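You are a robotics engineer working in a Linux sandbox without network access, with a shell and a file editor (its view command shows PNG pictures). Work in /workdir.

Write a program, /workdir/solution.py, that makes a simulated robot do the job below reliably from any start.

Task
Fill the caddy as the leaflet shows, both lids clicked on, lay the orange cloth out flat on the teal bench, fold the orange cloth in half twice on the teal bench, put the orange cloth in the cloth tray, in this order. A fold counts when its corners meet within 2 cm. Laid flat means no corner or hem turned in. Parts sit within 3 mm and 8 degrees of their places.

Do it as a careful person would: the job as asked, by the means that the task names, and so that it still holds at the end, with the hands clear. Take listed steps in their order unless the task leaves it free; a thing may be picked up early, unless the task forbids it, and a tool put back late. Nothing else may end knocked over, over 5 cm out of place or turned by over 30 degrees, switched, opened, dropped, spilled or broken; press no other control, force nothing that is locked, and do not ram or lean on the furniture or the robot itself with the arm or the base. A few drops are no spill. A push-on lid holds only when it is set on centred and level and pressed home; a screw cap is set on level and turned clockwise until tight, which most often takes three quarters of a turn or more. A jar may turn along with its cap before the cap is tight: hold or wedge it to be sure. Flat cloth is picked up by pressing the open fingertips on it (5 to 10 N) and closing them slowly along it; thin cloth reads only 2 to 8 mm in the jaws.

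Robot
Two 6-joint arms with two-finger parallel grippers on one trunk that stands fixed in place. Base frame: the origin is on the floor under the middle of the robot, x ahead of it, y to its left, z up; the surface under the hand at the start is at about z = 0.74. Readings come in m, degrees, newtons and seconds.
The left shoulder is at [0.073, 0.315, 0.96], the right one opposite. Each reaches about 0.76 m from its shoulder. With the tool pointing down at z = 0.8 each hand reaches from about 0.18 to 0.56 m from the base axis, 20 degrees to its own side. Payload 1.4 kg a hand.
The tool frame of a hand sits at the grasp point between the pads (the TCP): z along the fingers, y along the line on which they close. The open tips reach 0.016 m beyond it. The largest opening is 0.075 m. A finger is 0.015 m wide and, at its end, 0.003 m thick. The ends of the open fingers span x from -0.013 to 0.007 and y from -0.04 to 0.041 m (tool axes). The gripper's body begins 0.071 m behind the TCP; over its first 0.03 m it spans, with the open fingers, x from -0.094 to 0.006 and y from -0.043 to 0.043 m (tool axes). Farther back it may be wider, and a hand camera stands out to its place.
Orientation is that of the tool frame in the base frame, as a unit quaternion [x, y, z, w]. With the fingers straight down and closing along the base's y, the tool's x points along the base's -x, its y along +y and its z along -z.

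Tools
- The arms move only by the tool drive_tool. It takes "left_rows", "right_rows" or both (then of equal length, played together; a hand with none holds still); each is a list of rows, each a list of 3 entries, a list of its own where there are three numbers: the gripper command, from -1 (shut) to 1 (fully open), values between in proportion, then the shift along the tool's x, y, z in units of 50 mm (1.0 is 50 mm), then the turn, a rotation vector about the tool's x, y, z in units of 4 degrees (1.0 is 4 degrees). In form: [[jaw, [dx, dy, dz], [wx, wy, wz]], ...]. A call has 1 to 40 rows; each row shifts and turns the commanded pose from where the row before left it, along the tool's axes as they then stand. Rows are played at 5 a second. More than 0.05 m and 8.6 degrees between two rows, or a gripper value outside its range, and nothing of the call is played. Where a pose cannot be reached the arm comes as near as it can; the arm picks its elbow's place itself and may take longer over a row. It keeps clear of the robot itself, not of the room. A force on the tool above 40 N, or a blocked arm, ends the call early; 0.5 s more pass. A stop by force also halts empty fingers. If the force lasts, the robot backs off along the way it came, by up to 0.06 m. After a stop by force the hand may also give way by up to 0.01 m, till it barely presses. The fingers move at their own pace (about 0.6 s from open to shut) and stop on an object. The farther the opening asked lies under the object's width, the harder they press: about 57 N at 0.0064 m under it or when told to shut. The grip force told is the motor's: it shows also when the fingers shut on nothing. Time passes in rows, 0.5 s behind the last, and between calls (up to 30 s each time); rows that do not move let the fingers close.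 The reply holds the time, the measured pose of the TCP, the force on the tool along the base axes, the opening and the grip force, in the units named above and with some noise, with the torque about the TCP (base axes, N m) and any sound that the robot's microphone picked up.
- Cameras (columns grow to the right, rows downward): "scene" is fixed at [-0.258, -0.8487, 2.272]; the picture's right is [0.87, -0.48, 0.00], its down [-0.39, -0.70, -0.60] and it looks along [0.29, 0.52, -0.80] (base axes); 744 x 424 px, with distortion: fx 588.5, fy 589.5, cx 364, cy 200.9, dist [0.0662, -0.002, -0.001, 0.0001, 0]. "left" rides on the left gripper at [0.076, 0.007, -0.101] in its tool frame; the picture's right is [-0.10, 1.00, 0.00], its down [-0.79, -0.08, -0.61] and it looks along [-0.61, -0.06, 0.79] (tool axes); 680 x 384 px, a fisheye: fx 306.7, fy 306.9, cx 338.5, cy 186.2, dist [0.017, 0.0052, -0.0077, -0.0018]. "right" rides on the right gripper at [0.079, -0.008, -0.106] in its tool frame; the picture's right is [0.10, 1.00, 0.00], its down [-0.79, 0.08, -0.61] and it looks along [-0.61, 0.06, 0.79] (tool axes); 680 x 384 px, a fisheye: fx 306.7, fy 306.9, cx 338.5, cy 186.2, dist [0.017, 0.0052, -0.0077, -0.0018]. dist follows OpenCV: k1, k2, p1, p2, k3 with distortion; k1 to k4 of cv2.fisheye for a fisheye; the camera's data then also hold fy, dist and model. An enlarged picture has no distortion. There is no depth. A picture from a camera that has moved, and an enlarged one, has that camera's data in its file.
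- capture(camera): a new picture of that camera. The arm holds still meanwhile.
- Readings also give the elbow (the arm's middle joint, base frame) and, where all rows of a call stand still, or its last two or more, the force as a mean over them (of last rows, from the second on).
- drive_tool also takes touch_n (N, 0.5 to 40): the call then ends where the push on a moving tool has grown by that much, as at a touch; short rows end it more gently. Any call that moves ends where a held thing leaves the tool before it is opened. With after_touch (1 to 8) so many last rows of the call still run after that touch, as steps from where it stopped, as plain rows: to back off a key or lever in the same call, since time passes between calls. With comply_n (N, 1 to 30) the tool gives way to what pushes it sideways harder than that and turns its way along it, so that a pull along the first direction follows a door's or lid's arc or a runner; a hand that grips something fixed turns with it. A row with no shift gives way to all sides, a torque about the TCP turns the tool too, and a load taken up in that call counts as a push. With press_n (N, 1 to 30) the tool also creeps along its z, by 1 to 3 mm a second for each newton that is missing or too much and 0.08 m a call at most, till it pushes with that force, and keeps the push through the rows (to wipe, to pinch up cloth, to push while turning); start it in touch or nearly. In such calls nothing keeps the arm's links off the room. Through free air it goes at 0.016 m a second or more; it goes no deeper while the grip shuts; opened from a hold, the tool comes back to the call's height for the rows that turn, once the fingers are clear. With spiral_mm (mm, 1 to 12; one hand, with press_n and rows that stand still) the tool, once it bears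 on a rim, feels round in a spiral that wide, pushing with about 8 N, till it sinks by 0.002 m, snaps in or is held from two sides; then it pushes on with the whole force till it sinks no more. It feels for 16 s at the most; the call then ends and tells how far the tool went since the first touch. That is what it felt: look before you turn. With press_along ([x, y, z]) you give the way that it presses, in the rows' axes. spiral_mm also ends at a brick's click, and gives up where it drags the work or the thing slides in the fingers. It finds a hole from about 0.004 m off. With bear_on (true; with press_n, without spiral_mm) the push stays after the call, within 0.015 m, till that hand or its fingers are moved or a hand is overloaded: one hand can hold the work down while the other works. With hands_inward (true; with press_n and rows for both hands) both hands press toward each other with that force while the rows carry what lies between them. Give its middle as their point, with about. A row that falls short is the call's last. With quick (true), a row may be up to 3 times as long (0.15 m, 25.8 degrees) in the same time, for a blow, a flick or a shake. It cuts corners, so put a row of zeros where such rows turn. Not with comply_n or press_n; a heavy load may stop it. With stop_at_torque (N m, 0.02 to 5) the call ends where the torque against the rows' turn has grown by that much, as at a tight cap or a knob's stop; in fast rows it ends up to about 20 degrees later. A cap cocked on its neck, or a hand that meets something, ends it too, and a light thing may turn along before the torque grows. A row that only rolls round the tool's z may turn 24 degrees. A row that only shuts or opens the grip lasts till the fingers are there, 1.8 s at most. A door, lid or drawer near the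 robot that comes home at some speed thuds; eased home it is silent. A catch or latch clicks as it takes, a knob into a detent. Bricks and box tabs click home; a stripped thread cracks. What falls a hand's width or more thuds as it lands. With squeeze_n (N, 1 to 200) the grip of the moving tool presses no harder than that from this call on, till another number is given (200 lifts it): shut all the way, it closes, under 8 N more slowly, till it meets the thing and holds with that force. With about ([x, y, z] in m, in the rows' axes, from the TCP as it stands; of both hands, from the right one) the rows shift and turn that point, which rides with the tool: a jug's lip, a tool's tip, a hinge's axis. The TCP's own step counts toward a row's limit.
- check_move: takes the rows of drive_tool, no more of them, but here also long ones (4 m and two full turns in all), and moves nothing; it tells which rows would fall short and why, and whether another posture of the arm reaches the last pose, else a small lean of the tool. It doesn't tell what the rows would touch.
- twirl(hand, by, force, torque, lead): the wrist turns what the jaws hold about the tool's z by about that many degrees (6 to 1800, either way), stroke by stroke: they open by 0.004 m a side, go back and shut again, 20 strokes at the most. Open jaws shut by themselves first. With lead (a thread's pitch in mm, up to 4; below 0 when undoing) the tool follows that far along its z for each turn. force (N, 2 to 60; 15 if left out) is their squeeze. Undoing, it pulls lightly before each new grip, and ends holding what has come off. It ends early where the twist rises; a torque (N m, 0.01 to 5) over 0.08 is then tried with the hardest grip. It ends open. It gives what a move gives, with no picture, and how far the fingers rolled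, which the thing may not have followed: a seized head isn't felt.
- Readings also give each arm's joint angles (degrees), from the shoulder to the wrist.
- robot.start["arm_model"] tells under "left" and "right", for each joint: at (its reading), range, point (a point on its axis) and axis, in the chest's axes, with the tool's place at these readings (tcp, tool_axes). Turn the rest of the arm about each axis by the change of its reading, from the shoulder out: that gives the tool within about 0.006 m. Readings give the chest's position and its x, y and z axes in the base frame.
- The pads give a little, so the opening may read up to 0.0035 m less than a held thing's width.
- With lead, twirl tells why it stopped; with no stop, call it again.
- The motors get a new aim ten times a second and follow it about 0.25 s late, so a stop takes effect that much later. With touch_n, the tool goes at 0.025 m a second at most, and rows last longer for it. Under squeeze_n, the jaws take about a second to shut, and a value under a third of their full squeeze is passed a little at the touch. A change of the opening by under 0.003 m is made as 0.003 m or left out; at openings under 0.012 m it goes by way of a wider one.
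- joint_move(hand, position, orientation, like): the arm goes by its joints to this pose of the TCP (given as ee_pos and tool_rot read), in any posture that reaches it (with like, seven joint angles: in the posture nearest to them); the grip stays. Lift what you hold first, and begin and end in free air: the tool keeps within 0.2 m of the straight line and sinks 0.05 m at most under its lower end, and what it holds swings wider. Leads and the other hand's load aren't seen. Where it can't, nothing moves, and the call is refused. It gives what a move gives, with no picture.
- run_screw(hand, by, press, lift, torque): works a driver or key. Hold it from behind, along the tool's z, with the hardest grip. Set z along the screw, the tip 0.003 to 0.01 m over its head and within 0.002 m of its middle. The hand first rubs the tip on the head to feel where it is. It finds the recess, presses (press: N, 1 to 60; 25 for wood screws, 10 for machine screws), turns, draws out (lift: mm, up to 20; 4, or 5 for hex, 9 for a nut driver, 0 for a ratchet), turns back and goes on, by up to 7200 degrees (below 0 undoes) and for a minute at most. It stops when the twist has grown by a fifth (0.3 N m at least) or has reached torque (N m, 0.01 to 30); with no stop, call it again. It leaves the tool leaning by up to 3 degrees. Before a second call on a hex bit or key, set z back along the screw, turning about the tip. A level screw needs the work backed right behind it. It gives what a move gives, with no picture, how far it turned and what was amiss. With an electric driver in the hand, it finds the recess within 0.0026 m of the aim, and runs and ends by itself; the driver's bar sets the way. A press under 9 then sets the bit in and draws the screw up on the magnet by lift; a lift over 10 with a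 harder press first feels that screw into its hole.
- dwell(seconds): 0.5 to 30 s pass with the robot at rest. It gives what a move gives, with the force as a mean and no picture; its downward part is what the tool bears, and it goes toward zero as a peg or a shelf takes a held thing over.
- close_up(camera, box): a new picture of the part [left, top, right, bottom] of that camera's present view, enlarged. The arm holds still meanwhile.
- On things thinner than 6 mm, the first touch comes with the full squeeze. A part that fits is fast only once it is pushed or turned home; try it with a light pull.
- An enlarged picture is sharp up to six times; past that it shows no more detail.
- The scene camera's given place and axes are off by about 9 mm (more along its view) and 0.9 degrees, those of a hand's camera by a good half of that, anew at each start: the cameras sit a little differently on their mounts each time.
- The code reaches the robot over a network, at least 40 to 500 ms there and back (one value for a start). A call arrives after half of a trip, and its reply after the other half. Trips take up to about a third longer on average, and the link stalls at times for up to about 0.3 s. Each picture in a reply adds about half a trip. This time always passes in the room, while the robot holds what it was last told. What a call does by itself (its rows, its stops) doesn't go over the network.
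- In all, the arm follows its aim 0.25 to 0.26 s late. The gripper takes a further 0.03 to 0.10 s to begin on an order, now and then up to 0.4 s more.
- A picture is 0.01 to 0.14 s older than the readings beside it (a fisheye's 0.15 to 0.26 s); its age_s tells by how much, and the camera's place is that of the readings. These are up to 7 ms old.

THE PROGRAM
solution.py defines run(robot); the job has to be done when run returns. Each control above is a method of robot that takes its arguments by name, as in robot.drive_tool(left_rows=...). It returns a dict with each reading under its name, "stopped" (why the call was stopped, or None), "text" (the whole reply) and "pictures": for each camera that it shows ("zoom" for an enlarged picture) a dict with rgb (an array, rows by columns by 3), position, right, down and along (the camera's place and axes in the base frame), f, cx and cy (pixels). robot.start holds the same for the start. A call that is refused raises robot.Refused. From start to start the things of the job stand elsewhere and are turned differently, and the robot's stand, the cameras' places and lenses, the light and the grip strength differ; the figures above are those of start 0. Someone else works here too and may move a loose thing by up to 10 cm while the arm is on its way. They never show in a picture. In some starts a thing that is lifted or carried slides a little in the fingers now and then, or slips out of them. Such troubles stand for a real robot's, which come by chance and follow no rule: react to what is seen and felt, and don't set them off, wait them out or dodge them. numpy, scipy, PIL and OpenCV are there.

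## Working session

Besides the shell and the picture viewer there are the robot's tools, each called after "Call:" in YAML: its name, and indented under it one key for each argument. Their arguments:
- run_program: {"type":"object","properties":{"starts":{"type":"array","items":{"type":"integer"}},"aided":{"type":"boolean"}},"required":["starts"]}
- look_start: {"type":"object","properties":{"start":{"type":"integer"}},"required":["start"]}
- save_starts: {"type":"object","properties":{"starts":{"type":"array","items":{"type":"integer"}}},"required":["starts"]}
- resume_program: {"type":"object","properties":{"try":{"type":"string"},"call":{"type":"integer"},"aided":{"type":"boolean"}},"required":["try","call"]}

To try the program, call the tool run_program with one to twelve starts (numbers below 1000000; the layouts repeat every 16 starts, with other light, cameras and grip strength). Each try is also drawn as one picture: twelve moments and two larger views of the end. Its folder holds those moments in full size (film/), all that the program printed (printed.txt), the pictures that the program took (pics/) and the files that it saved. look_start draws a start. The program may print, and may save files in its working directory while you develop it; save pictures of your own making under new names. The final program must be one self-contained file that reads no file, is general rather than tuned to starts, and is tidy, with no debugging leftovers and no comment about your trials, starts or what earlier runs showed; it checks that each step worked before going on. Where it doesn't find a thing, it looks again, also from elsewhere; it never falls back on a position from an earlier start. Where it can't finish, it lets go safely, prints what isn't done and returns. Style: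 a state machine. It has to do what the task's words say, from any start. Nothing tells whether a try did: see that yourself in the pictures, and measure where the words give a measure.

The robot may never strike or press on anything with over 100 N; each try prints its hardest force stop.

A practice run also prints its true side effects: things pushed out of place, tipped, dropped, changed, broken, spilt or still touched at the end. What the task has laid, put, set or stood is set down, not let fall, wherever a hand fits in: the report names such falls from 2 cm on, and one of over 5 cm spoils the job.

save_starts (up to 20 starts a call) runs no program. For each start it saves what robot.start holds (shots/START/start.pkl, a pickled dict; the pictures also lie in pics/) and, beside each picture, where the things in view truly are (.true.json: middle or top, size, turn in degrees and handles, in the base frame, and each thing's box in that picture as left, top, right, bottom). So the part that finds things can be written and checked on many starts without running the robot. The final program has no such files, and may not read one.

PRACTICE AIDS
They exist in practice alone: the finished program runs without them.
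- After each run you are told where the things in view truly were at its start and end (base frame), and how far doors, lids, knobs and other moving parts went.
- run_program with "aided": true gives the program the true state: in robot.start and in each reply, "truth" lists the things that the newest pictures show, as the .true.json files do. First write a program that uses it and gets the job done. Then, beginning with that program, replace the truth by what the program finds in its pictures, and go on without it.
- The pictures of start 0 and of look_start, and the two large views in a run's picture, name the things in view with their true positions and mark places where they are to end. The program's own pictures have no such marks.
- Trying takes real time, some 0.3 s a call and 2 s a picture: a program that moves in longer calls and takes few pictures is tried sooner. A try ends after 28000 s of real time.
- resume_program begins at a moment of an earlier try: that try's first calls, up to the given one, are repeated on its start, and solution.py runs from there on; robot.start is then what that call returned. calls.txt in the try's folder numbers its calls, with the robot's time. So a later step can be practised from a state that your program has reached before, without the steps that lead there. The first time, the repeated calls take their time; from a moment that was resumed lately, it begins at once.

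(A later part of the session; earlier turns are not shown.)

```bash
cd /workdir/src; cat p7_cloth.py
```

```text
# --------------------------------------------------------------------- cloth

CLOTH = 0.305
ZONE = Plan((0.13, -0.65), (0.8, 0.5), 0.002)
LONG_LAY = ((0.347, 0.31), (0.317, 0.28), (0.062, 0.045), (0.027, 0.033), (0.0, 0.025))
SHORT_LAY = ((0.24, 0.175), (0.21, 0.14), (0.15, 0.115), (0.035, 0.025), (0.0, 0.012))


class Shape:
    """The cloth's outline from above. Its tips and sides count from the near left corner and the near side."""

    def __init__(self, outline):
        self.outline = on_bench(outline)
        self.area = cv2.contourArea(np.float32(outline))
        quads = on_bench(list(itertools.combinations(cv2.convexHull(np.float32(outline))[:, 0].astype(float), 4)))
        tips = quads[cross(quads[:, 2] - quads[:, 0], quads[:, 3] - quads[:, 1])[:, 2].argmax()]
        self.tips = np.roll(tips, -np.argmin((tips + np.roll(tips, -1, 0))[:, 0]), 0)
        lines = []
        for i, (a, b) in enumerate(zip(self.tips, np.roll(self.tips, -1, 0))):
            length, out = norm(b - a), cross(unit(b - a), UP)
            part, bulge = (self.outline - a) @ (b - a) / length ** 2, (self.outline - a) @ out
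            middle = (np.abs(part - 0.5) < 0.33) & (bulge > -0.04)
            if middle.sum() < 5:
                raise Trouble("the cloth's outline is not clear")
            slope, offset = np.polyfit(part[middle], bulge[middle], 1)
            lines.append((a + out * offset, b - a + out * slope))
        self.corners = np.array([a + u * cross(b - a, v)[2] / cross(u, v)[2]
                                 for (a, u), (b, v) in zip(lines, lines[-1:] + lines)])
        self.middles = (self.corners + np.roll(self.corners, -1, 0)) / 2
        self.lengths = norm(self.corners - np.roll(self.corners, -1, 0))
        self.centre = self.corners.mean(0)
        self.spans = ((self.outline - self.centre) @ unit(self.corners - self.centre).T).max(0)

    def within(self, tip, depth):
        """A point that far inside a tip."""
        return tip + unit(self.outline[norm(self.outline - tip) < 0.04].mean(0) - tip) * depth

    def unevenness(self):
        """By what share the outline falls short of the whole square."""
        return max(1 - self.spans.min() / self.spans.max(), 1 - self.lengths.min() / self.lengths.max(),
                   1.01 - self.area / CLOTH ** 2)

    def corner(self, way):
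        """The index of the corner that lies farthest along a direction."""
        return int(np.argmax(self.corners @ way))


class Cloth:
    """Spreads, folds and stows the cloth."""

    def __init__(self, hands):
        self.hands = hands
        self.both = self.left, self.right = hands.left, hands.right

    @property
    def tray(self):
        return self.hands.survey.pose_of("tray")

    @property
    def site(self):
        """The middle of the free stretch of bench between tray and caddy."""
        return vec(np.clip(self.tray.p[0] + 0.01, 0.39, 0.43), self.tray.p[1] + 0.305, BENCH_Z)

    def _viewpoint(self, arm, target, alone):
        side, other = np.sign(arm.chain.base[1]), self.both[arm is self.left]
        for lean, distance, yaw in itertools.product((5, 10, 15, 20, 25, 30, 40), (0.44, 0.40), (55, 70, 40, 20, 0)):
            goal = self.hands.viewing(arm, target, pointing(-side * yaw, lean), distance, down=24)
            balls = arm.balls(goal)
            room = apart(balls, other.balls(other.pose)) - 0.03 if alone else (balls[:, 1] - target[1]) * side - BALL_RADII
            if arm.comfortable(goal) and np.all(room > 0):
                return goal
        raise Trouble("there is no view of the cloth")

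    @staticmethod
    def _outline(plan, pictures, z=BENCH_Z + 0.002):
        """The largest patch that some picture shows orange and none shows as bench or tray."""
        orange, teal, blue = (np.max([plan.view(picture, picture.colour(name), z) for picture in pictures], 0) > 0.5
                              for name in ("orange", "teal", "blue"))
        outlines = cv2.findContours(np.uint8(orange & ~teal & ~blue), cv2.RETR_EXTERNAL, cv2.CHAIN_APPROX_NONE)[0]
        outline = max(outlines, key=cv2.contourArea, default=None)
        if outline is None or cv2.contourArea(outline) * plan.cell ** 2 < 0.02 ** 2:
            raise Trouble("the cloth was not found")
        return plan.place(outline[:, 0, ::-1])

    def see(self, target, arms=None):
        """The cloth's shape, from pictures with the fingers open and shut."""
        hands, arms = self.hands, arms or self.both
        hands.travel({arm: self._viewpoint(arm, target, len(arms) == 1) for arm in arms}, 0.88, jaws=OPEN, rest=1)
        pictures = [hands.look(arm) for arm in arms]
        hands.grip(arms, 0.0)
        return Shape(self._outline(ZONE, pictures + [hands.look(arm) for arm in arms]))

    def spot_corner(self, arm, near, outward):
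        """The tip of a corner close by, and the direction into the cloth from it."""
        plan = Plan(near[:2] - 0.07, near[:2] + 0.07, 0.001)
        outline = on_bench(self._outline(plan, [self.hands.look(arm)]))
        tip = outline[np.argsort(outline @ outward)[-3:]].mean(0)
        if norm(tip - near) > 0.045:
            raise Trouble("the cloth's corner is not where it should be")
        return tip, unit(outline[norm(outline - tip) < 0.03].mean(0) - tip)

    def approach(self, spots, opening):
        """Bring the fingertips close over (point, yaw); a hand that holds the cloth leans out of the way."""
        hands = self.hands
        wishes = {arm: Stance(point + UP * 0.001, yaw, 0) for arm, (point, yaw) in spots.items()}
        holders = {arm: arm.stance for arm in self.both if arm.laden and arm not in spots}
        if holders:
            aside = hands.stances({**wishes, **holders}, opening, 0.03, ARM_GAP + 0.008)
            hands.sweep({arm: [aside[arm]] for arm in holders})
        stances = hands.stances(wishes, opening, sag=0.03)
        overs = hands.stances({arm: stance._replace(tip=tipped(*stance).p - tipped(*stance).R[:, 2] * 0.05)
                               for arm, stance in stances.items()}, opening)
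        hands.travel({arm: tipped(*stance) for arm, stance in overs.items()}, 0.82 if holders else 0.86,
                     jaws=opening, rest=1)
        return stances

    def touch_down(self, stances, force):
        hands, goals = self.hands, {arm: tipped(*stance) for arm, stance in stances.items()}
        hovers = {arm: shifted(goal, UP * 0.012) for arm, goal in goals.items()}
        hands.straight(hovers, 0.012, rest=1)
        hands.settle(hovers, 0.0015, 2)
        hands.straight(goals, 0.004)
        hands.push({arm: -force * UP for arm in stances})

    def pinch(self, stances, force=6, drift=np.zeros(3)):
        """Press the open fingertips on the cloth and close them along it."""
        hands, rows = self.hands, int(max(arm.jaw for arm in stances) / 0.005) + 1
        self.touch_down(stances, force)
        for _ in range(5):
            if hands.grip(stances, 0.0, rows, drift) and hands.grip(stances, 0.0, 2):
                break
            loose = [arm for arm in stances if arm.name in (hands.reply["stopped"] or "")]
            rows, drift = 4, np.zeros(3)
            if loose:
                hands.push({arm: -force * UP for arm in loose})
        self.check_hold(stances)

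    @staticmethod
    def check_hold(arms):
        if any(not 0.0008 < arm.width < 0.02 for arm in arms):
            raise Trouble("the cloth is not in the fingers")

    def rise(self, arms, height=0.07):
        self.hands.sweep({arm: [arm.stance._replace(tip=arm.stance.tip + UP * height)] for arm in arms})

    def release(self, arms, opening=0.04):
        self.hands.grip(arms, opening, 4)
        self.rise(arms)

    def line(self):
        """The middle, the heading and the length of the line from the right fingertips to the left."""
        left, right = (arm.stance.tip for arm in self.both)
        return (left + right) / 2, heading(left - right), norm(left - right)

    def swing(self, stops, length, step=0.015):
        """Carry the line between the hands through stops: (its middle, its heading, the two hands' yaws)."""
        self.hands.sweep({arm: [Stance(middle + towards(way) * length * side, yaws[i], 0) for middle, way, yaws in stops]
                          for i, (arm, side) in enumerate(zip(self.both, (0.5, -0.5)))}, step, rest=1)
        self.check_hold(self.both)

    def hoist(self, top, way, yaws, length):
        """Lift the cloth off the bench, then turn it in the air."""
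        middle, first, _ = self.line()
        held, spin = np.array([arm.stance.yaw for arm in self.both]), np.degrees(wrapped(np.radians(way - first)))
        aloft = vec((middle + top)[:2] / 2, top[2] - 0.25 * (top[2] - BENCH_Z))
        self.swing([(middle + UP * 0.05, first, held), (aloft, first, held)]
                   + [(top, first + spin * part, held + (yaws - held) * part) for part in (1 / 3, 2 / 3, 1)], length, 0.02)

    def spread(self, shape, side):
        """Take up one side by its corners, stretch it, and lay the cloth down by dragging it towards the robot."""
        ends = shape.tips[[side, (side + 1) % 4]]
        spin = np.degrees(wrapped(np.radians(90 - heading(ends[0] - ends[1]))))
        self.pinch(self.approach({arm: (shape.within(end, 0.018), yaw - spin / 2)
                                  for arm, end, yaw in zip(self.both, ends, (-45, 45))}, 0.05))
        yaws = np.clip([arm.stance.yaw + spin for arm in self.both], -100, 100)
        top, easy, length = self.site + UP * 0.32, np.array([-30.0, 30.0]), self.line()[2]
        self.hoist(top, 90, easy, length)
        while length < CLOTH - 0.028 and length - self.line()[2] < 0.01:
            length = min(length + 0.024, CLOTH - 0.028)
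            self.swing([(top, 90, easy)], length, 0.02)
        self.swing([(self.site + vec(back - 0.137, 0, height), 90, easy if height > 0.1 else yaws)
                    for back, height in LONG_LAY], self.line()[2])
        self.release(self.both)

    def drag(self, shape, away):
        """Press on the far or the near corners and pull them along and apart: what is turned under behind unrolls."""
        hands, leading, trailing = self.hands, *([[3, 2], [0, 1]][::1 if away else -1])
        spots = [shape.within(tip, 0.022) for tip in shape.tips[leading]]
        veer = 2 * (shape.spans[trailing] - 0.5 * shape.spans[leading]) @ [1, -1]
        middle = vec(0.63 if away else 0.285, self.site[1] + np.clip(veer, -0.02, 0.0 if away else 0.04), BENCH_Z)
        half = min(norm(spots[0] - spots[1]) + 0.04, CLOTH - 0.022) / 2
        stances = self.approach({arm: (spot, hands.bearing(arm, spot)) for arm, spot in zip(self.both, spots)}, 0.0)
        self.touch_down(stances, 3)
        hands.sweep({arm: [stances[arm]._replace(tip=middle + vec(0, side, 0.001), lean=0)]
                     for arm, side in zip(self.both, (half, -half))}, 0.012, press=3, rest=1)
        self.rise(self.both, 0.05)
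        return middle + vec(-0.135 if away else 0.135, 0, 0)

    def strip_place(self):
        """The middle and the heading of the once folded cloth; askew, so that both hands fit at its near end."""
        return vec(0.46, np.clip(0, self.tray.p[1] + 0.27, self.tray.p[1] + 0.28 + 0.07 * (self.tray.p[0] > 0.41)), BENCH_Z), 28.0

    def fold_once(self, shape):
        """Hang the cloth from the ends of its middle line and lay it down double. The right hand keeps its hold."""
        ends = shape.middles[[3, 1]]
        ends += unit(ends[::-1] - ends) * [[0.015], [0.012]]
        self.pinch(self.approach({arm: (end, heading(ends[0] - ends[1])) for arm, end in zip(self.both, ends)}, 0.05))
        centre, way = self.strip_place()
        stops = [(centre + towards(way + 90) * (back - CLOTH / 4) + UP * height, way, np.array([way, way]))
                 for back, height in SHORT_LAY]
        length = self.line()[2] + 0.003
        self.hoist(*stops[0], length)
        self.swing(stops[1:], length, 0.012)
        self.release([self.left])
        return centre, way

    def fold_twice(self, strip, way):
        """Carry the near end over to the far one. The hands turn as the end does, so that it comes to lie flat."""
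        hands, left, right = self.hands, self.left, self.right
        near, far = (strip.corners[strip.corner(towards(way + angle))] for angle in (135, 45))
        way = heading(far - near)
        along, across = towards(way), towards(way + 90)
        left.strictness = 5
        stance = self.approach({left: (near + towards(way - 45) * 0.016, way - 45)}, 0.06)[left]
        tip, inward = self.spot_corner(left, near, towards(way + 135))
        self.pinch({left: stance._replace(tip=tip + inward * 0.016 + UP * 0.001)})
        left.strictness = right.strictness = 2
        starts, width = on_bench([arm.stance.tip for arm in self.both]), self.line()[2]

        def arc(corner, *stops):
            ends = corner - across * [[0.002], [0.002 + width]] - along * [[0.043], [0.028]]
            hands.sweep({arm: [Stance(start + (end - start) * part + UP * height, way + first + spin * turned, 0)
                               for part, height, turned in stops]
                         for arm, start, end, first, spin in zip(self.both, starts, ends, (-45, 0), (-90, -130))},
                        0.01, rest=1)
            self.check_hold(self.both)

        far = far - along * 0.09
        arc(far, (0, 0.04, 0.2), (0, 0.13, 0.6), (0.25, 0.11, 0.8), (0.7, 0.045, 1))
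        far = self.spot_corner(left, far, towards(way + 45))[0]
        arc(far, (1, 0.014, 1))
        self.release(self.both)
        return far, way

    def smooth(self, corner, way, inside):
        """Sweep the fingertips outward just over the top layers, which turns a curled corner flat."""
        hands, along = self.hands, towards(way)
        start = corner - along * 0.065 - towards(way + 90) * inside + UP * 0.009
        stance = hands.stances({self.left: Stance(start, way - 90, 0)}, 0.0)[self.left]
        goal = {self.left: tipped(*stance)}
        hands.travel({self.left: shifted(tipped(*stance), UP * 0.03)}, 0.82, jaws=0.0)
        hands.straight(goal, 0.008, rest=1)
        hands.settle(goal, 0.001, 2)
        hands.sweep({self.left: [stance._replace(tip=start + along * ahead + UP * height)
                                 for ahead, height in ((0.08, 0), (0.09, 0.03))]}, 0.008)

    def stow(self, packet, way):
        """Take the packet by its last crease, which wraps all layers, and draw it over the rim into the tray."""
        hands, right = self.hands, self.right
        side = int(np.argmax(packet.middles @ towards(way + 180)))
        first = heading(cross(packet.corners[(side + 1) % 4] - packet.corners[side], UP)) % 360
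        last = 270 + np.degrees(wrapped(4 * turn_of(self.tray.R)[2]) / 4)
        spot = packet.middles[side] - towards(first) * 0.008
        hands.park(self.left)
        right.strictness = 4
        self.pinch(self.approach({right: (spot, first - 270)}, 0.044), 5, -towards(first) * 0.022)
        right.strictness = 1
        end = self.tray.p + towards(last) * 0.062
        stops = [(spot + UP * 0.015, first)] + [(end - towards(last) * back + UP * height, last) for back, height in (
            (0.24, 0.03), (0.2, 0.045), (0.1, 0.045), (0.02, 0.025), (0, 0.016))]
        hands.sweep({right: [Stance(tip, course - 270, 0) for tip, course in stops]}, 0.012, rest=1)
        self.check_hold([right])
        self.release([right], 0.03)
```

```bash
cd /workdir/src; cat p4_hands.py p6_caddy.py
```

```text
# ------------------------------------------------------------ looking and going

CRUISE = 0.95
ARM_GAP = 0.012
VIEWS = ((0, 0, 0, 0.36), (-50, 10, 15, 0.30), (45, 25, -15, 0.33), (-20, 35, 0, 0.40), (25, -8, 20, 0.30),
         (-75, 0, -15, 0.33), (70, 5, 10, 0.32))
YAW_STEPS, LEAN_STEPS = (grid.ravel() for grid in np.meshgrid(np.arange(-120.0, 121, 6), np.arange(-60.0, 81, 4)))
SHELF = Plan((0.13, -0.25), (0.75, 0.8), 0.003)
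Post = namedtuple("Post", "foot radius height")


class Hands(Motion):
    """Motion that is guided by the hand cameras."""

    def __init__(self, robot):
        super().__init__(robot)
        self.survey = Survey(self.arms.values())
        self.left, self.right = self.arms["left"], self.arms["right"]
        self.own = {self.left: "caddy", self.right: "tray"}
        self.posts, self.maps = {}, {}

    def look(self, arm, box=None, fixtures=(), search=False):
        """A posed picture; the named fixtures in it refine the calibration."""
        picture = self.survey.adopt(self.picture(arm.name, box), arm)
        picture.shows = [name for name in fixtures if self.survey.observe(picture, name, search)]
        return picture

    @staticmethod
    def viewing(arm, target, rot, distance, down=17.0, aside=0.0):
        """The tool's pose from which a target shows at these angles from the fingers' direction."""
        sight = unit(vec(-np.tan(np.radians(down)), np.tan(np.radians(aside)), 1))
        return Pose(target - rot @ (sight * distance + arm.mount.p), rot)

    @staticmethod
    def bearing(arm, point):
        return heading(point - arm.chain.base)

    def gaps(self, points, ignore=()):
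        """How far points are from the fixed things, the robot's platform and the standing parts."""
        x, y, z = np.moveaxis(to_local(self.survey.pose_of("caddy"), points), -1, 0)
        caddy, tray = FIXTURES["caddy"], FIXTURES["tray"]
        across = np.abs(to_local(self.survey.pose_of("tray"), points)[..., :2]).max(-1)
        gaps = {"caddy": np.maximum.reduce([np.abs(x) - caddy.half[0], np.abs(y) - caddy.half[1], z - caddy.height]),
                "leaflet": np.maximum.reduce([0.05 + 0.6 * z - 0.8 * x, -0.19 - y, z - 0.26]),
                "walls": np.minimum(0.29 - x, 0.37 - y),
                "platform": norm(np.maximum(points[..., ::2] - PLATFORM_EDGE, 0)) - 0.008,
                "tray": np.maximum(np.abs(across - tray.half[0] + 0.003) - 0.003, z - tray.height)}
        for name, (foot, radius, height) in self.posts.items():
            gaps[name] = np.maximum(norm(points[..., :2] - foot[:2]) - radius, points[..., 2] - foot[2] - height)
        if self.maps:
            cells = tuple(np.moveaxis(np.clip(SHELF.index(points), 0, np.array(SHELF.xy.shape[:2]) - 1).astype(int), -1, 0))
            gaps["leaflet"] = np.maximum(gaps["leaflet"], self.maps["covered"][cells] - 0.3 * z - 0.005)
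            gaps["cloth"] = np.maximum(self.maps["cloth"][cells] + 0.004, z - 0.055)
        return np.minimum.reduce([gap for name, gap in gaps.items() if name not in ignore])

    def clearance(self, arm, poses, opening, ignore=()):
        """How far a hand keeps from all things at each of several poses; only the fingers may touch the bench."""
        fingers, body = (carried(poses, points) for points in hand_points(opening))
        forearm = self.gaps(arm.balls(poses)[..., 5:, :]) - BALL_RADII[5:]
        return np.concatenate([self.gaps(fingers, ignore), self.gaps(body), body[..., 2] - BENCH_Z, forearm], -1).min(-1)

    def stances(self, wishes, opening, sag=0.0, gap=ARM_GAP):
        """The stances nearest to the wished ones that are in reach and clear of all things and of each other."""
        options = []
        for arm, (tip, yaw, lean) in wishes.items():
            yaws, leans = yaw + YAW_STEPS, lean + LEAN_STEPS
            poses = tipped(tip, yaws, leans)
            costs = np.hypot(arm.strictness * YAW_STEPS, 1.3 * LEAN_STEPS)
            costs = 0.3 * costs if arm.laden else costs + 30 * (leans < -0.5)
            good = np.flatnonzero(arm.comfortable(poses, sag) & (leans > (-40 if arm.laden else -15)))
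            clear = self.clearance(arm, picked(poses, good), arm.width if arm.laden else opening)
            if np.all(clear < 0):
                raise Trouble(f"the {arm.name} hand finds no room at {np.round(tip, 3)}")
            costs[good] = np.hypot(costs[good], 8000 * np.maximum(0.012 - clear, 0))
            good = good[clear >= 0]
            options.append((costs[good] ** 2, yaws[good], leans[good], arm.balls(picked(poses, good))))
        options += [(np.zeros(1), None, None, arm.balls(arm.pose)[None]) for arm in self.own if arm not in wishes]
        return {arm: Stance(wishes[arm].tip, yaws[i], leans[i])
                for arm, (_, yaws, leans, _), i in zip(wishes, options, self._pair(*options, gap))}

    @staticmethod
    def _pair(first, second, gap):
        """The cheapest pair of two arms' options in which they keep clear of each other."""
        order = np.argsort(first[0][:, None] + second[0], axis=None)
        for start in range(0, min(len(order), 100000), 2000):
            i, j = np.divmod(order[start:start + 2000], len(second[0]))
            clear = np.flatnonzero(apart(first[3][i], second[3][j]) > gap)
            if len(clear):
                return i[clear[0]], j[clear[0]]
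        raise Trouble("the hands would meet")

    def _course(self, ways, gap):
        """Joint readings along lists of wished stances, and the index of the wish that each is on its way to."""
        knots = {arm: np.array([vec(*stance) for stance in (arm.stance, *way)]) for arm, way in ways.items()}
        for way in knots.values():
            way[:, 3] = np.unwrap(way[:, 3], period=360)
        lengths = np.max([norm(np.diff(way, axis=0) * [1, 1, 1, 0.002, 0.002]) for way in knots.values()], 0)
        paths, legs, last = {arm: [] for arm in ways}, [], {arm: way[0] for arm, way in knots.items()}
        for i, length in enumerate(lengths):
            for part in np.linspace(0, 1, int(length / 0.04) + 2)[1:]:
                wishes = {arm: way[i] + (way[i + 1] - way[i]) * part for arm, way in knots.items()}
                stay = 0.0 if (i, part) == (len(lengths) - 1, 1) else 0.3
                wishes = {arm: Stance(wish[:3], *(wish + (last[arm] - wish) * stay)[3:]) for arm, wish in wishes.items()}
                for arm, stance in self.stances(wishes, max(arm.jaw for arm in ways), gap=gap).items():
                    last[arm] = vec(*stance)
                    paths[arm].append(arm.solve(tipped(*stance)))
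                legs.append(i)
        return paths, legs

    def sweep(self, ways, step=0.015, **options):
        """Take the fingertips through lists of wished stances, with more room if the robot finds the arms too near."""
        for gap in ARM_GAP + np.array([0.0, 0.015, 0.03]):
            paths, legs = self._course(ways, gap)
            if self.through(paths, step, **options):
                return
            if self.reply["stopped"]:
                break
            leg = legs[np.argmin(sum(norm(path - arm.q) for arm, path in paths.items()))]
            ways, step = {arm: way[leg:] for arm, way in ways.items()}, step * 0.7
        raise Trouble(f"a move was stopped: {self.reply['stopped'] or 'out of reach'}")

    def raised(self, arm, pose, height):
        """A reachable pose at least this high, over or else behind the given one."""
        lifted = shifted(pose, UP * max(height - pose.p[2], 0))
        yaw = self.bearing(arm, pose.p)
        for back, lean in itertools.product((0, 0.03, 0.06, 0.1, 0.15), (0, 8, 16, 25)):
            goal = Pose(lifted.p - towards(yaw) * back, turn(towards(yaw - 90) * np.radians(lean)) @ pose.R)
            if arm.reaches(goal):
                return goal
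        raise Trouble(f"the {arm.name} hand has no room above {np.round(pose.p, 3)}")

    def swing(self, goals, step, detour=True, **options):
        """Turn each joint evenly, both arms together or one first, so that they keep clear of each other."""
        ways = {arm: np.linspace(arm.q, arm.joints_for(goals[arm]) if arm in goals else arm.q, 11) for arm in self.own}
        left, right = (arm.balls(stacked([arm.true_pose(q, arm.errors) for q in way])) for arm, way in ways.items())
        gaps, even = apart(left[:, None], right), np.arange(11)
        early, late = np.minimum(np.arange(21), 10), np.maximum(np.arange(21) - 10, 0)
        timing = max(((even, even), (early, late), (late, early)), key=lambda t: min(gaps[t][1:-1].min(), 2 * ARM_GAP))
        if detour and gaps[timing].min() < min(gaps[0, 0], ARM_GAP) - 0.008 and not any(arm.laden for arm in ways):
            homes = {arm: self.home(arm) for arm in self.own}
            return self.swing(homes, step, False) and self.swing(goals, step, False, **options)
        return self.through({arm: ways[arm][steps[1:]] for arm, steps in zip(ways, timing) if arm in goals}, step,
                            **options)

    def travel(self, goals, height=CRUISE, **options):
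        """Go up, across and down to the goals."""
        overs = {arm: self.raised(arm, goal, height) for arm, goal in goals.items()}
        low = any(goal.p[2] < height for goal in goals.values())
        for pace in (0.025, 0.015, 0.01):
            ups = {arm: self.raised(arm, arm.pose, height) for arm in goals if arm.pose.p[2] < height - 0.02}
            if ((not ups or self.straight(ups, pace)) and self.swing(overs, 1.6 * pace, **({} if low else options))
                    and (not low or self.straight(goals, pace, **options))):
                return
            if self.reply["stopped"]:
                break
        raise Trouble(f"a move was stopped: {self.reply['stopped'] or 'out of reach'}")

    @staticmethod
    def home(arm):
        """A pose on the hand's own side, high over the bench's front edge."""
        yaw = np.sign(arm.chain.base[1]) * 25
        return Pose(vec(arm.chain.base[:2], 1.0) + towards(yaw) * 0.24, pointing(yaw))

    def park(self, *arms):
        self.travel({arm: self.home(arm) for arm in arms}, jaws=OPEN)

    def find_fixtures(self):
        """Look about until each hand has seen its own fingers and, roughly, the fixture on its side."""
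        blind, places = set(self.own), {}
        for aside, out, yaw in ((0, 0.22, 0), (0.1, 0.22, 25), (-0.1, 0.22, -25), (0, 0.3, 0), (0.1, 0.27, -40),
                                (-0.1, 0.27, 40), (0, 0.18, 50), (0, 0.18, -50)):
            arms = [arm for arm in self.own if arm in blind or arm not in places]
            if not arms:
                break
            self.travel({arm: Pose(vec(arm.chain.base[:2] + [out, aside], 1.0), pointing(yaw, 8)) for arm in arms},
                        jaws=OPEN, rest=1)
            for arm in arms:
                picture = self.look(arm)
                if arm in blind and self.survey.observe_fingers(picture):
                    blind.remove(arm)
                place = self.survey.match(picture, self.own[arm])
                if place is not None:
                    places[arm] = vec(place[:2], BENCH_Z)
        if len(places) < len(self.own):
            raise Trouble("the caddy or the tray was not found")
        return places

    def fixture_view(self, arm, target, swing, lean, roll, distance):
        tray, yaw = self.own[arm] == "tray", self.bearing(arm, target) + swing * np.sign(arm.chain.base[1])
        for more, farther, down in itertools.product((0, 10, 20), (0, 0.04, -0.03), (19, 25)):
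            rot = turn(towards(yaw) * np.radians(roll)) @ pointing(yaw, lean + more)
            goal = self.viewing(arm, target, rot, distance + farther + 0.04 * tray, down + 6 * tray)
            if goal.p[2] > 0.9 and arm.comfortable(goal):
                return goal
        return None

    def calibrate(self):
        """Look at the fixtures from many sides, which tells how the arms truly stand."""
        places, seen = self.find_fixtures(), dict.fromkeys(self.own, 0)
        for view in VIEWS * 2:
            goals = {arm: self.fixture_view(arm, places[arm], *view) for arm in self.own if seen[arm] < 6}
            goals = {arm: goal for arm, goal in goals.items() if goal is not None}
            if goals:
                self.travel(goals, 0.9, rest=1)
            for arm in goals:
                if self.look(arm, fixtures=[self.own[arm]], search=True).shows:
                    places[arm] = self.survey.pose_of(self.own[arm]).p
                    seen[arm] += 1
        if min(seen.values()) < 3:
            raise Trouble("the caddy or the tray was not seen clearly")
        for arm, other in ((self.left, self.right), (self.right, self.left)):
            self.park(other)
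            self.look_across(arm, self.own[other])
        self.park(self.right)

    def look_across(self, arm, name):
        """Look at the other hand's fixture, which ties the two arms' calibrations together."""
        target, side = self.survey.pose_of(name).p, np.sign(arm.chain.base[1])
        for spot in ((0.33, 0.02 * side), (0.42, 0.08 * side), (0.25, 0.0)):
            yaw = heading(target - vec(spot, 0))
            goal = Pose(vec(spot, 1.02), pointing(yaw, 25))
            if arm.comfortable(goal):
                self.travel({arm: goal}, rest=1)
                if self.look(arm, fixtures=[name], search=True).shows:
                    return


# ------------------------------------------------------------ filling the caddy

PAD = np.array([-0.001, 0.0, 0.009])
YAWS = np.arange(-180.0, 180, 5)
OVERVIEWS = (((0.29, 0.16, -15), (0.29, 0.5, 15), (0.47, 0.54, 10), (0.48, 0.12, -10)),
             ((0.4, 0.0, -60), (0.32, 0.3, -70), (0.32, 0.36, 70), (0.45, 0.62, 50), (0.55, 0.15, 10)))
FIRMLY_HELD = vec(0.0005, 0.0005, 0.0005, 0.004, 0.006)
LOOSELY_HELD = vec(0.005, 0.0007, 0.008, 0.01, 0.1)
IN_HOLE = vec(0.0006, 0.0006, 0.0005, 0.006, 0.006)
WIDE = (16, 12, 8, 5, 3, 2, 1.5, 1.5)
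Berth = namedtuple("Berth", "pose entry")


def holding(hold, place, yaw):
    """The tool's poses that have a held part at a place, turned by these angles about its axis."""
    rot = place.R @ pointing(yaw) @ pointing().T @ hold.R.T
    return Pose(place.p - rot @ hold.p, rot)


class Caddy:
    """Puts the parts in their places with the left hand."""

    def __init__(self, hands):
        self.hands, self.arm, self.parts = hands, hands.left, Parts(hands)
        self.seated, self.hold, self.yaw, self.spot = [], None, 0.0, None

    def seat(self, name):
        """Where a part belongs, and how far above that it first meets its hole or neck."""
        kind = PARTS[name]
        if kind.on == "caddy":
            place = to_world(self.hands.survey.pose_of("caddy"), vec(HOLES[name][:2], kind.seat))
            return Berth(upright(place), FIXTURES["caddy"].height - kind.seat)
        return Berth(joint(self.parts.poses[kind.on], upright(UP * kind.seat)), PARTS[kind.on].height - kind.seat)

    def look(self, held=None):
        """A picture that is posed by the caddy, if that shows."""
        picture = self.parts.look(self.arm, {held: joint(self.arm.pose, self.hold)} if held else {})
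        for name in self.seated:
            self.parts.note(name, self.seat(name).pose)
        return picture

    def survey(self, wanted):
        """Find the loose parts, from more sides if the wanted one does not show."""
        hands, arm, pictures = self.hands, self.arm, []
        loose = sorted(PARTS.keys() - self.seated, key=lambda name: (-PARTS[name].height, name))
        for views in OVERVIEWS:
            for x, y, yaw in views:
                goals = (hands.viewing(arm, vec(x, y, BENCH_Z), pointing(yaw, lean), 0.35) for lean in range(0, 50, 5))
                goal = next(filter(arm.comfortable, goals), None)
                if goal is not None:
                    hands.travel({arm: goal}, 0.9, jaws=OPEN, rest=1)
                    pictures.append(self.look())
            self.parts.chart(pictures)
            for name in loose:
                self.parts.note(name, None)
            for name in loose:
                self.parts.note(name, self.parts.detect(pictures, name))
            if self.parts.poses.keys() == PARTS.keys():
                break
        if wanted not in self.parts.poses:
            raise Trouble(f"the {wanted} was not found")

    def _best_yaw(self, name, hold, place, lift, back, wish, latitude):
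        """The cost and the yaw of the best way to hold a part at a place, coming from that much higher and farther back."""
        arm, poses = self.arm, holding(hold, place, YAWS)
        stops = [shifted(poses, (UP * lift - poses.R[..., 2] * back) * part) for part in (0, 0.5, 1)]
        good = np.flatnonzero(arm.comfortable(stops[0]) & arm.comfortable(stops[2]) & (np.abs(poses.R[:, 2, 1]) < 0.05))
        if not len(good):
            return np.inf, 0
        seated = stands(place) and place.p[2] > BENCH_Z + 0.002
        opening, touched = 2 * PARTS[name].radius + 0.012, (name, PARTS[name].on) if seated else (name,)
        clear = np.min([self.hands.clearance(arm, picked(stop, good), opening, touched) for stop in stops], 0)
        room = np.degrees(arm.chain.room(arm.solve(picked(stops[2], good))))
        eyes, middle = carried(picked(poses, good), arm.mount.p[None]), place.p + UP * 0.008
        sight = middle + (eyes - middle) * np.linspace(0.1, 0.7, 13)[:, None]
        view = self.hands.gaps(sight, (*touched, "caddy", "cloth")).min(1)
        costs = ((np.maximum(0.012 - clear, 0) / 0.004) ** 2 + (np.maximum(20 - room, 0) / 10) ** 2 + 100 * (clear < 0)
                 + (np.degrees(wrapped(np.radians(YAWS[good] - wish))) / latitude) ** 2 + 200 * np.clip(0.012 - view, 0, 0.03))
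        return costs.min(), YAWS[good][costs.argmin()]

    def _berth_yaw(self, name, hold, berth):
        return self._best_yaw(name, hold, berth.pose, berth.entry + 0.025, 0, -25, 25 if berth.entry else 200)

    def _stopovers(self, name):
        """Handy places on the bench with room around them: to stand a part up, or else to lay it crosswise first."""
        points = on_bench(Plan((0.3, 0.18), (0.46, 0.5), 0.02).xy.reshape(-1, 2))
        room = np.minimum(*(self.hands.gaps(points + UP * z, [name]) for z in (0.001, -0.1)))
        points = points[np.argsort(0.2 * norm(points[:, :2] - [0.36, 0.3]) - np.minimum(room, 0.08))[:30:6]]
        poses = [upright(point) for point in points]
        if not stands(self.parts.poses[name]):
            poses += [PARTS[name].lying(point, self.hands.bearing(self.arm, point) + way) for point in points for way in (60, -60)]
        return [Berth(pose, 0.0) for pose in poses]

    def _plan(self, name):
        """A hold that suits both ends of a part's way. Where there is none for its seat, it goes to a stopover first."""
        kind, place = PARTS[name], self.parts.poses[name]
        back, bearing = max(kind.height - kind.hold + 0.02, 0.04), self.hands.bearing(self.arm, place.p)
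        for spot in [None] * int(stands(place)) + self._stopovers(name):
            plans = []
            for lean in range(-120, 121, 5) if spot else range(0, 33, 4):
                axes = pointing(0, lean).T
                hold = Pose(PAD - axes[:, 2] * (kind.hold + abs(lean) * 5e-5), axes)
                cost, yaw = self._best_yaw(name, hold, place, 0, back, bearing, 70 if stands(place) else 1000)
                if cost < 100:
                    cost += self._berth_yaw(name, hold, spot or self.seat(name))[0] + ((lean - 12) / 14) ** 2 * stands(place)
                plans.append((cost, hold, yaw))
            cost, hold, yaw = min(plans, key=lambda plan: plan[0])
            if cost < 100:
                self.spot = spot
                return hold, yaw, upright(-UP * back)
        raise Trouble(f"there is no way to take the {name}")

    def _opening(self, name, poses):
        """The widest opening that leaves room to the neighbours."""
        for spare in (0.034, 0.026, 0.02, 0.014, 0.009):
            opening = min(2 * PARTS[name].radius + spare, OPEN)
            if self.hands.clearance(self.arm, stacked(poses), opening, (name, PARTS[name].on, "caddy")).min() > 0.005:
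                break
        return opening

    def _sight(self, name):
        """Where the loose part is now, in the arm's own reckoning."""
        pose, share = self.parts.fit([self.hands.look(self.arm)], name, self.parts.poses[name], reaches=WIDE)
        self.parts.note(name, PARTS[name].at_rest(pose) if share > 0.35 else None)
        if name not in self.parts.poses:
            raise Trouble(f"the {name} is not where it was")
        return Pose(pose.p, self.parts.poses[name].R)

    def take(self, name):
        hands, arm, kind = self.hands, self.arm, PARTS[name]
        hold, yaw, way_out = self._plan(name)
        goal = holding(hold, self.parts.poses[name], yaw)
        hands.travel({arm: joint(goal, way_out)}, 0.88, jaws=self._opening(name, [goal, joint(goal, way_out)]), rest=1)
        goal = holding(hold, self._sight(name), yaw)
        hands.straight({arm: joint(goal, way_out)}, rest=1)
        hands.straight({arm: goal}, 0.01, rest=1)
        goal = holding(hold, self._sight(name), yaw)
        hands.settle({arm: goal}, 0.001, 3, PAD)
        hands.grip([arm], 2 * kind.radius + 0.006, 2)
        hands.grip([arm], 0.0, squeeze_n=kind.squeeze)
        self.hold = relative(arm.pose, joint(goal, hold))
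        self.hold = Pose(self.hold.p * [1, 0, 1], turn(turn_of(self.hold.R @ hold.R.T) * [0, 1, 0]) @ hold.R)
        self._check_hold(name)
        self.parts.note(name, None)
        hands.straight({arm: hands.raised(arm, arm.pose, arm.pose.p[2] + 0.04)}, 0.008, rest=1)
        self._check_hold(name)
        self._see_hold(hands.look(arm), name)

    def holds(self, name):
        return self.arm.laden and 0.55 < self.arm.width / (2 * PARTS[name].radius) < 1.15

    def _check_hold(self, name):
        if not self.holds(name):
            raise Trouble(f"the {name} is not in the fingers")

    def carry(self, name):
        """Bring the held part over its place, no higher than the things on the way ask for."""
        hands, arm, berth = self.hands, self.arm, self.spot or self.seat(name)
        self.yaw = self._berth_yaw(name, self.hold, berth)[1]
        aside = hands.survey.pose_of("caddy").R[:, 1] * (-0.008 if PARTS[name].on == "caddy" else 0)
        goal = holding(self.hold, shifted(berth.pose, UP * (berth.entry + 0.025) + aside), self.yaw)
        points = to_world(self.hold, PARTS[name].rings.points[::3])
        for height in max(arm.pose.p[2], goal.p[2]) + np.arange(0, 0.13, 0.015):
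            ends = [hands.raised(arm, pose, height) for pose in (arm.pose, goal)]
            way = stacked([arm.true_pose(q, arm.errors) for q in np.linspace(*map(arm.solve, ends), 25)])
            swept = carried(way, points)
            if min(hands.clearance(arm, way, arm.width).min(), hands.gaps(swept).min(), swept[..., 2].min() - BENCH_Z) > 0.02:
                break
        for move, pose, step in zip((hands.straight, hands.swing, hands.straight), ends + [goal], (0.015, 0.025, 0.012)):
            if norm(pose.p - arm.pose.p) > 0.004:
                move({arm: pose}, step, rest=1)
                self._check_hold(name)

    def _see_hold(self, picture, name):
        """Refine how the part sits in the fingers, and follow it if it has slid."""
        pose, width = joint(picture.tool, self.hold), self.arm.width
        best, share = self.parts.fit([picture], name, pose, FIRMLY_HELD, reaches=WIDE[4:], width=width)
        if share < 0.7:
            slides = np.arange(0, min(PARTS[name].height - PARTS[name].hold, 0.036), 0.006)
            slid, better = max((self.parts.fit([picture], name, shifted(pose, -UP * slide), LOOSELY_HELD, reaches=WIDE, width=width)
                                for slide in slides), key=lambda fit: fit[1])
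            if better > max(share + 0.25, 0.6):
                best = slid
        self.hold = relative(picture.tool, best)

    def _aim(self, name):
        """Where the held part's seat is, in the arm's own reckoning."""
        host, expected = PARTS[name].on, self.seat(name).pose
        picture = self.look(name)
        if norm(self.seat(name).pose.p - expected.p) > 0.012:
            raise Trouble("the caddy has been moved")
        self._see_hold(picture, name)
        if host in PARTS:
            self.parts.note(host, self.parts.fit([picture], host, self.seat(host).pose, IN_HOLE,
                                                 {name: joint(picture.tool, self.hold)})[0])
        return upright(joint(self.arm.pose, relative(picture.tool, self.seat(name).pose)).p)

    def _height(self, place):
        return to_world(self.arm.pose, self.hold.p)[2] - place.p[2]

    def _hover(self, place, height, tries):
        goal = holding(self.hold, shifted(place, UP * height), self.yaw)
        self.hands.edge_in(self.arm, goal, -0.018 * UP, self.hold.p, tries)

    def _lower(self, place, height):
        """Lower the held part to a height over a place; gives by how much it stays above that."""
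        self.hands.go_on(self.arm, UP * (height - self._height(place)), 0.003)
        return self._height(place) - height

    def _press(self, force):
        """Press the held part down, then ease off."""
        hands, arm, lead = self.hands, self.arm, self.arm.lag
        hands.push({arm: -UP * force}, self.hold.p, 3 + int(force / 5))
        pressing, easy = arm.q + arm.lag, arm.q + lead
        hands.play({arm: [(arm.chain.forward(q), arm.jaw) for q in np.linspace(pressing, easy, 5)[1:]]})

    def insert(self, name, attempt):
        hands, arm, entry, snaps = self.hands, self.arm, self.seat(name).entry, self.hands.snaps
        for height, tries in ((0.007, 1), (0.003, 5)):
            seat = shifted(self._aim(name), towards(137 * attempt) * 0.0012 * (attempt > 1))
            self._hover(seat, entry + height, tries)
        self._check_hold(name)
        if PARTS[name].on in PARTS:
            self._lower(seat, 0.0)
            for force in (18, 26):
                if hands.snaps == snaps and norm((to_world(arm.pose, self.hold.p) - seat.p)[:2]) < 0.004:
                    self._press(force)
            done = hands.snaps > snaps
        else:
            done = self._lower(seat, entry - 0.009) < 0.005 and self._lower(seat, -0.001) < 0.015
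            if done:
                self._press(5)
                done = self._height(seat) < 0.004
        if not done:
            hands.straight({arm: holding(self.hold, shifted(seat, UP * (entry + 0.018)), self.yaw)}, 0.005, rest=1)
            raise Trouble(f"the {name} did not go home")

    def set_down(self, name):
        """Put the held part down at the stopover that it has been carried to."""
        self._see_hold(self.hands.look(self.arm), name)
        self._hover(self.spot.pose, 0.006, 1)
        self._lower(self.spot.pose, -0.002)
        self._press(2)
        self.let_go(name, PARTS[name].at_rest(joint(self.arm.pose, self.hold)))

    def let_go(self, name, pose):
        hands, arm = self.hands, self.arm
        clear = hands.raised(arm, arm.pose, arm.pose.p[2] + PARTS[name].height - PARTS[name].hold + 0.025)
        hands.grip([arm], self._opening(name, [arm.pose, clear]), squeeze_n=200)
        self.parts.note(name, pose)
        hands.straight({arm: clear}, 0.008, rest=1)

    def sits(self, name, picture):
        """Whether a picture shows a part in its place."""
        return self.parts.fit([picture], name, self.seat(name).pose, IN_HOLE * 2, reaches=WIDE[3:])[1] > 0.4
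```

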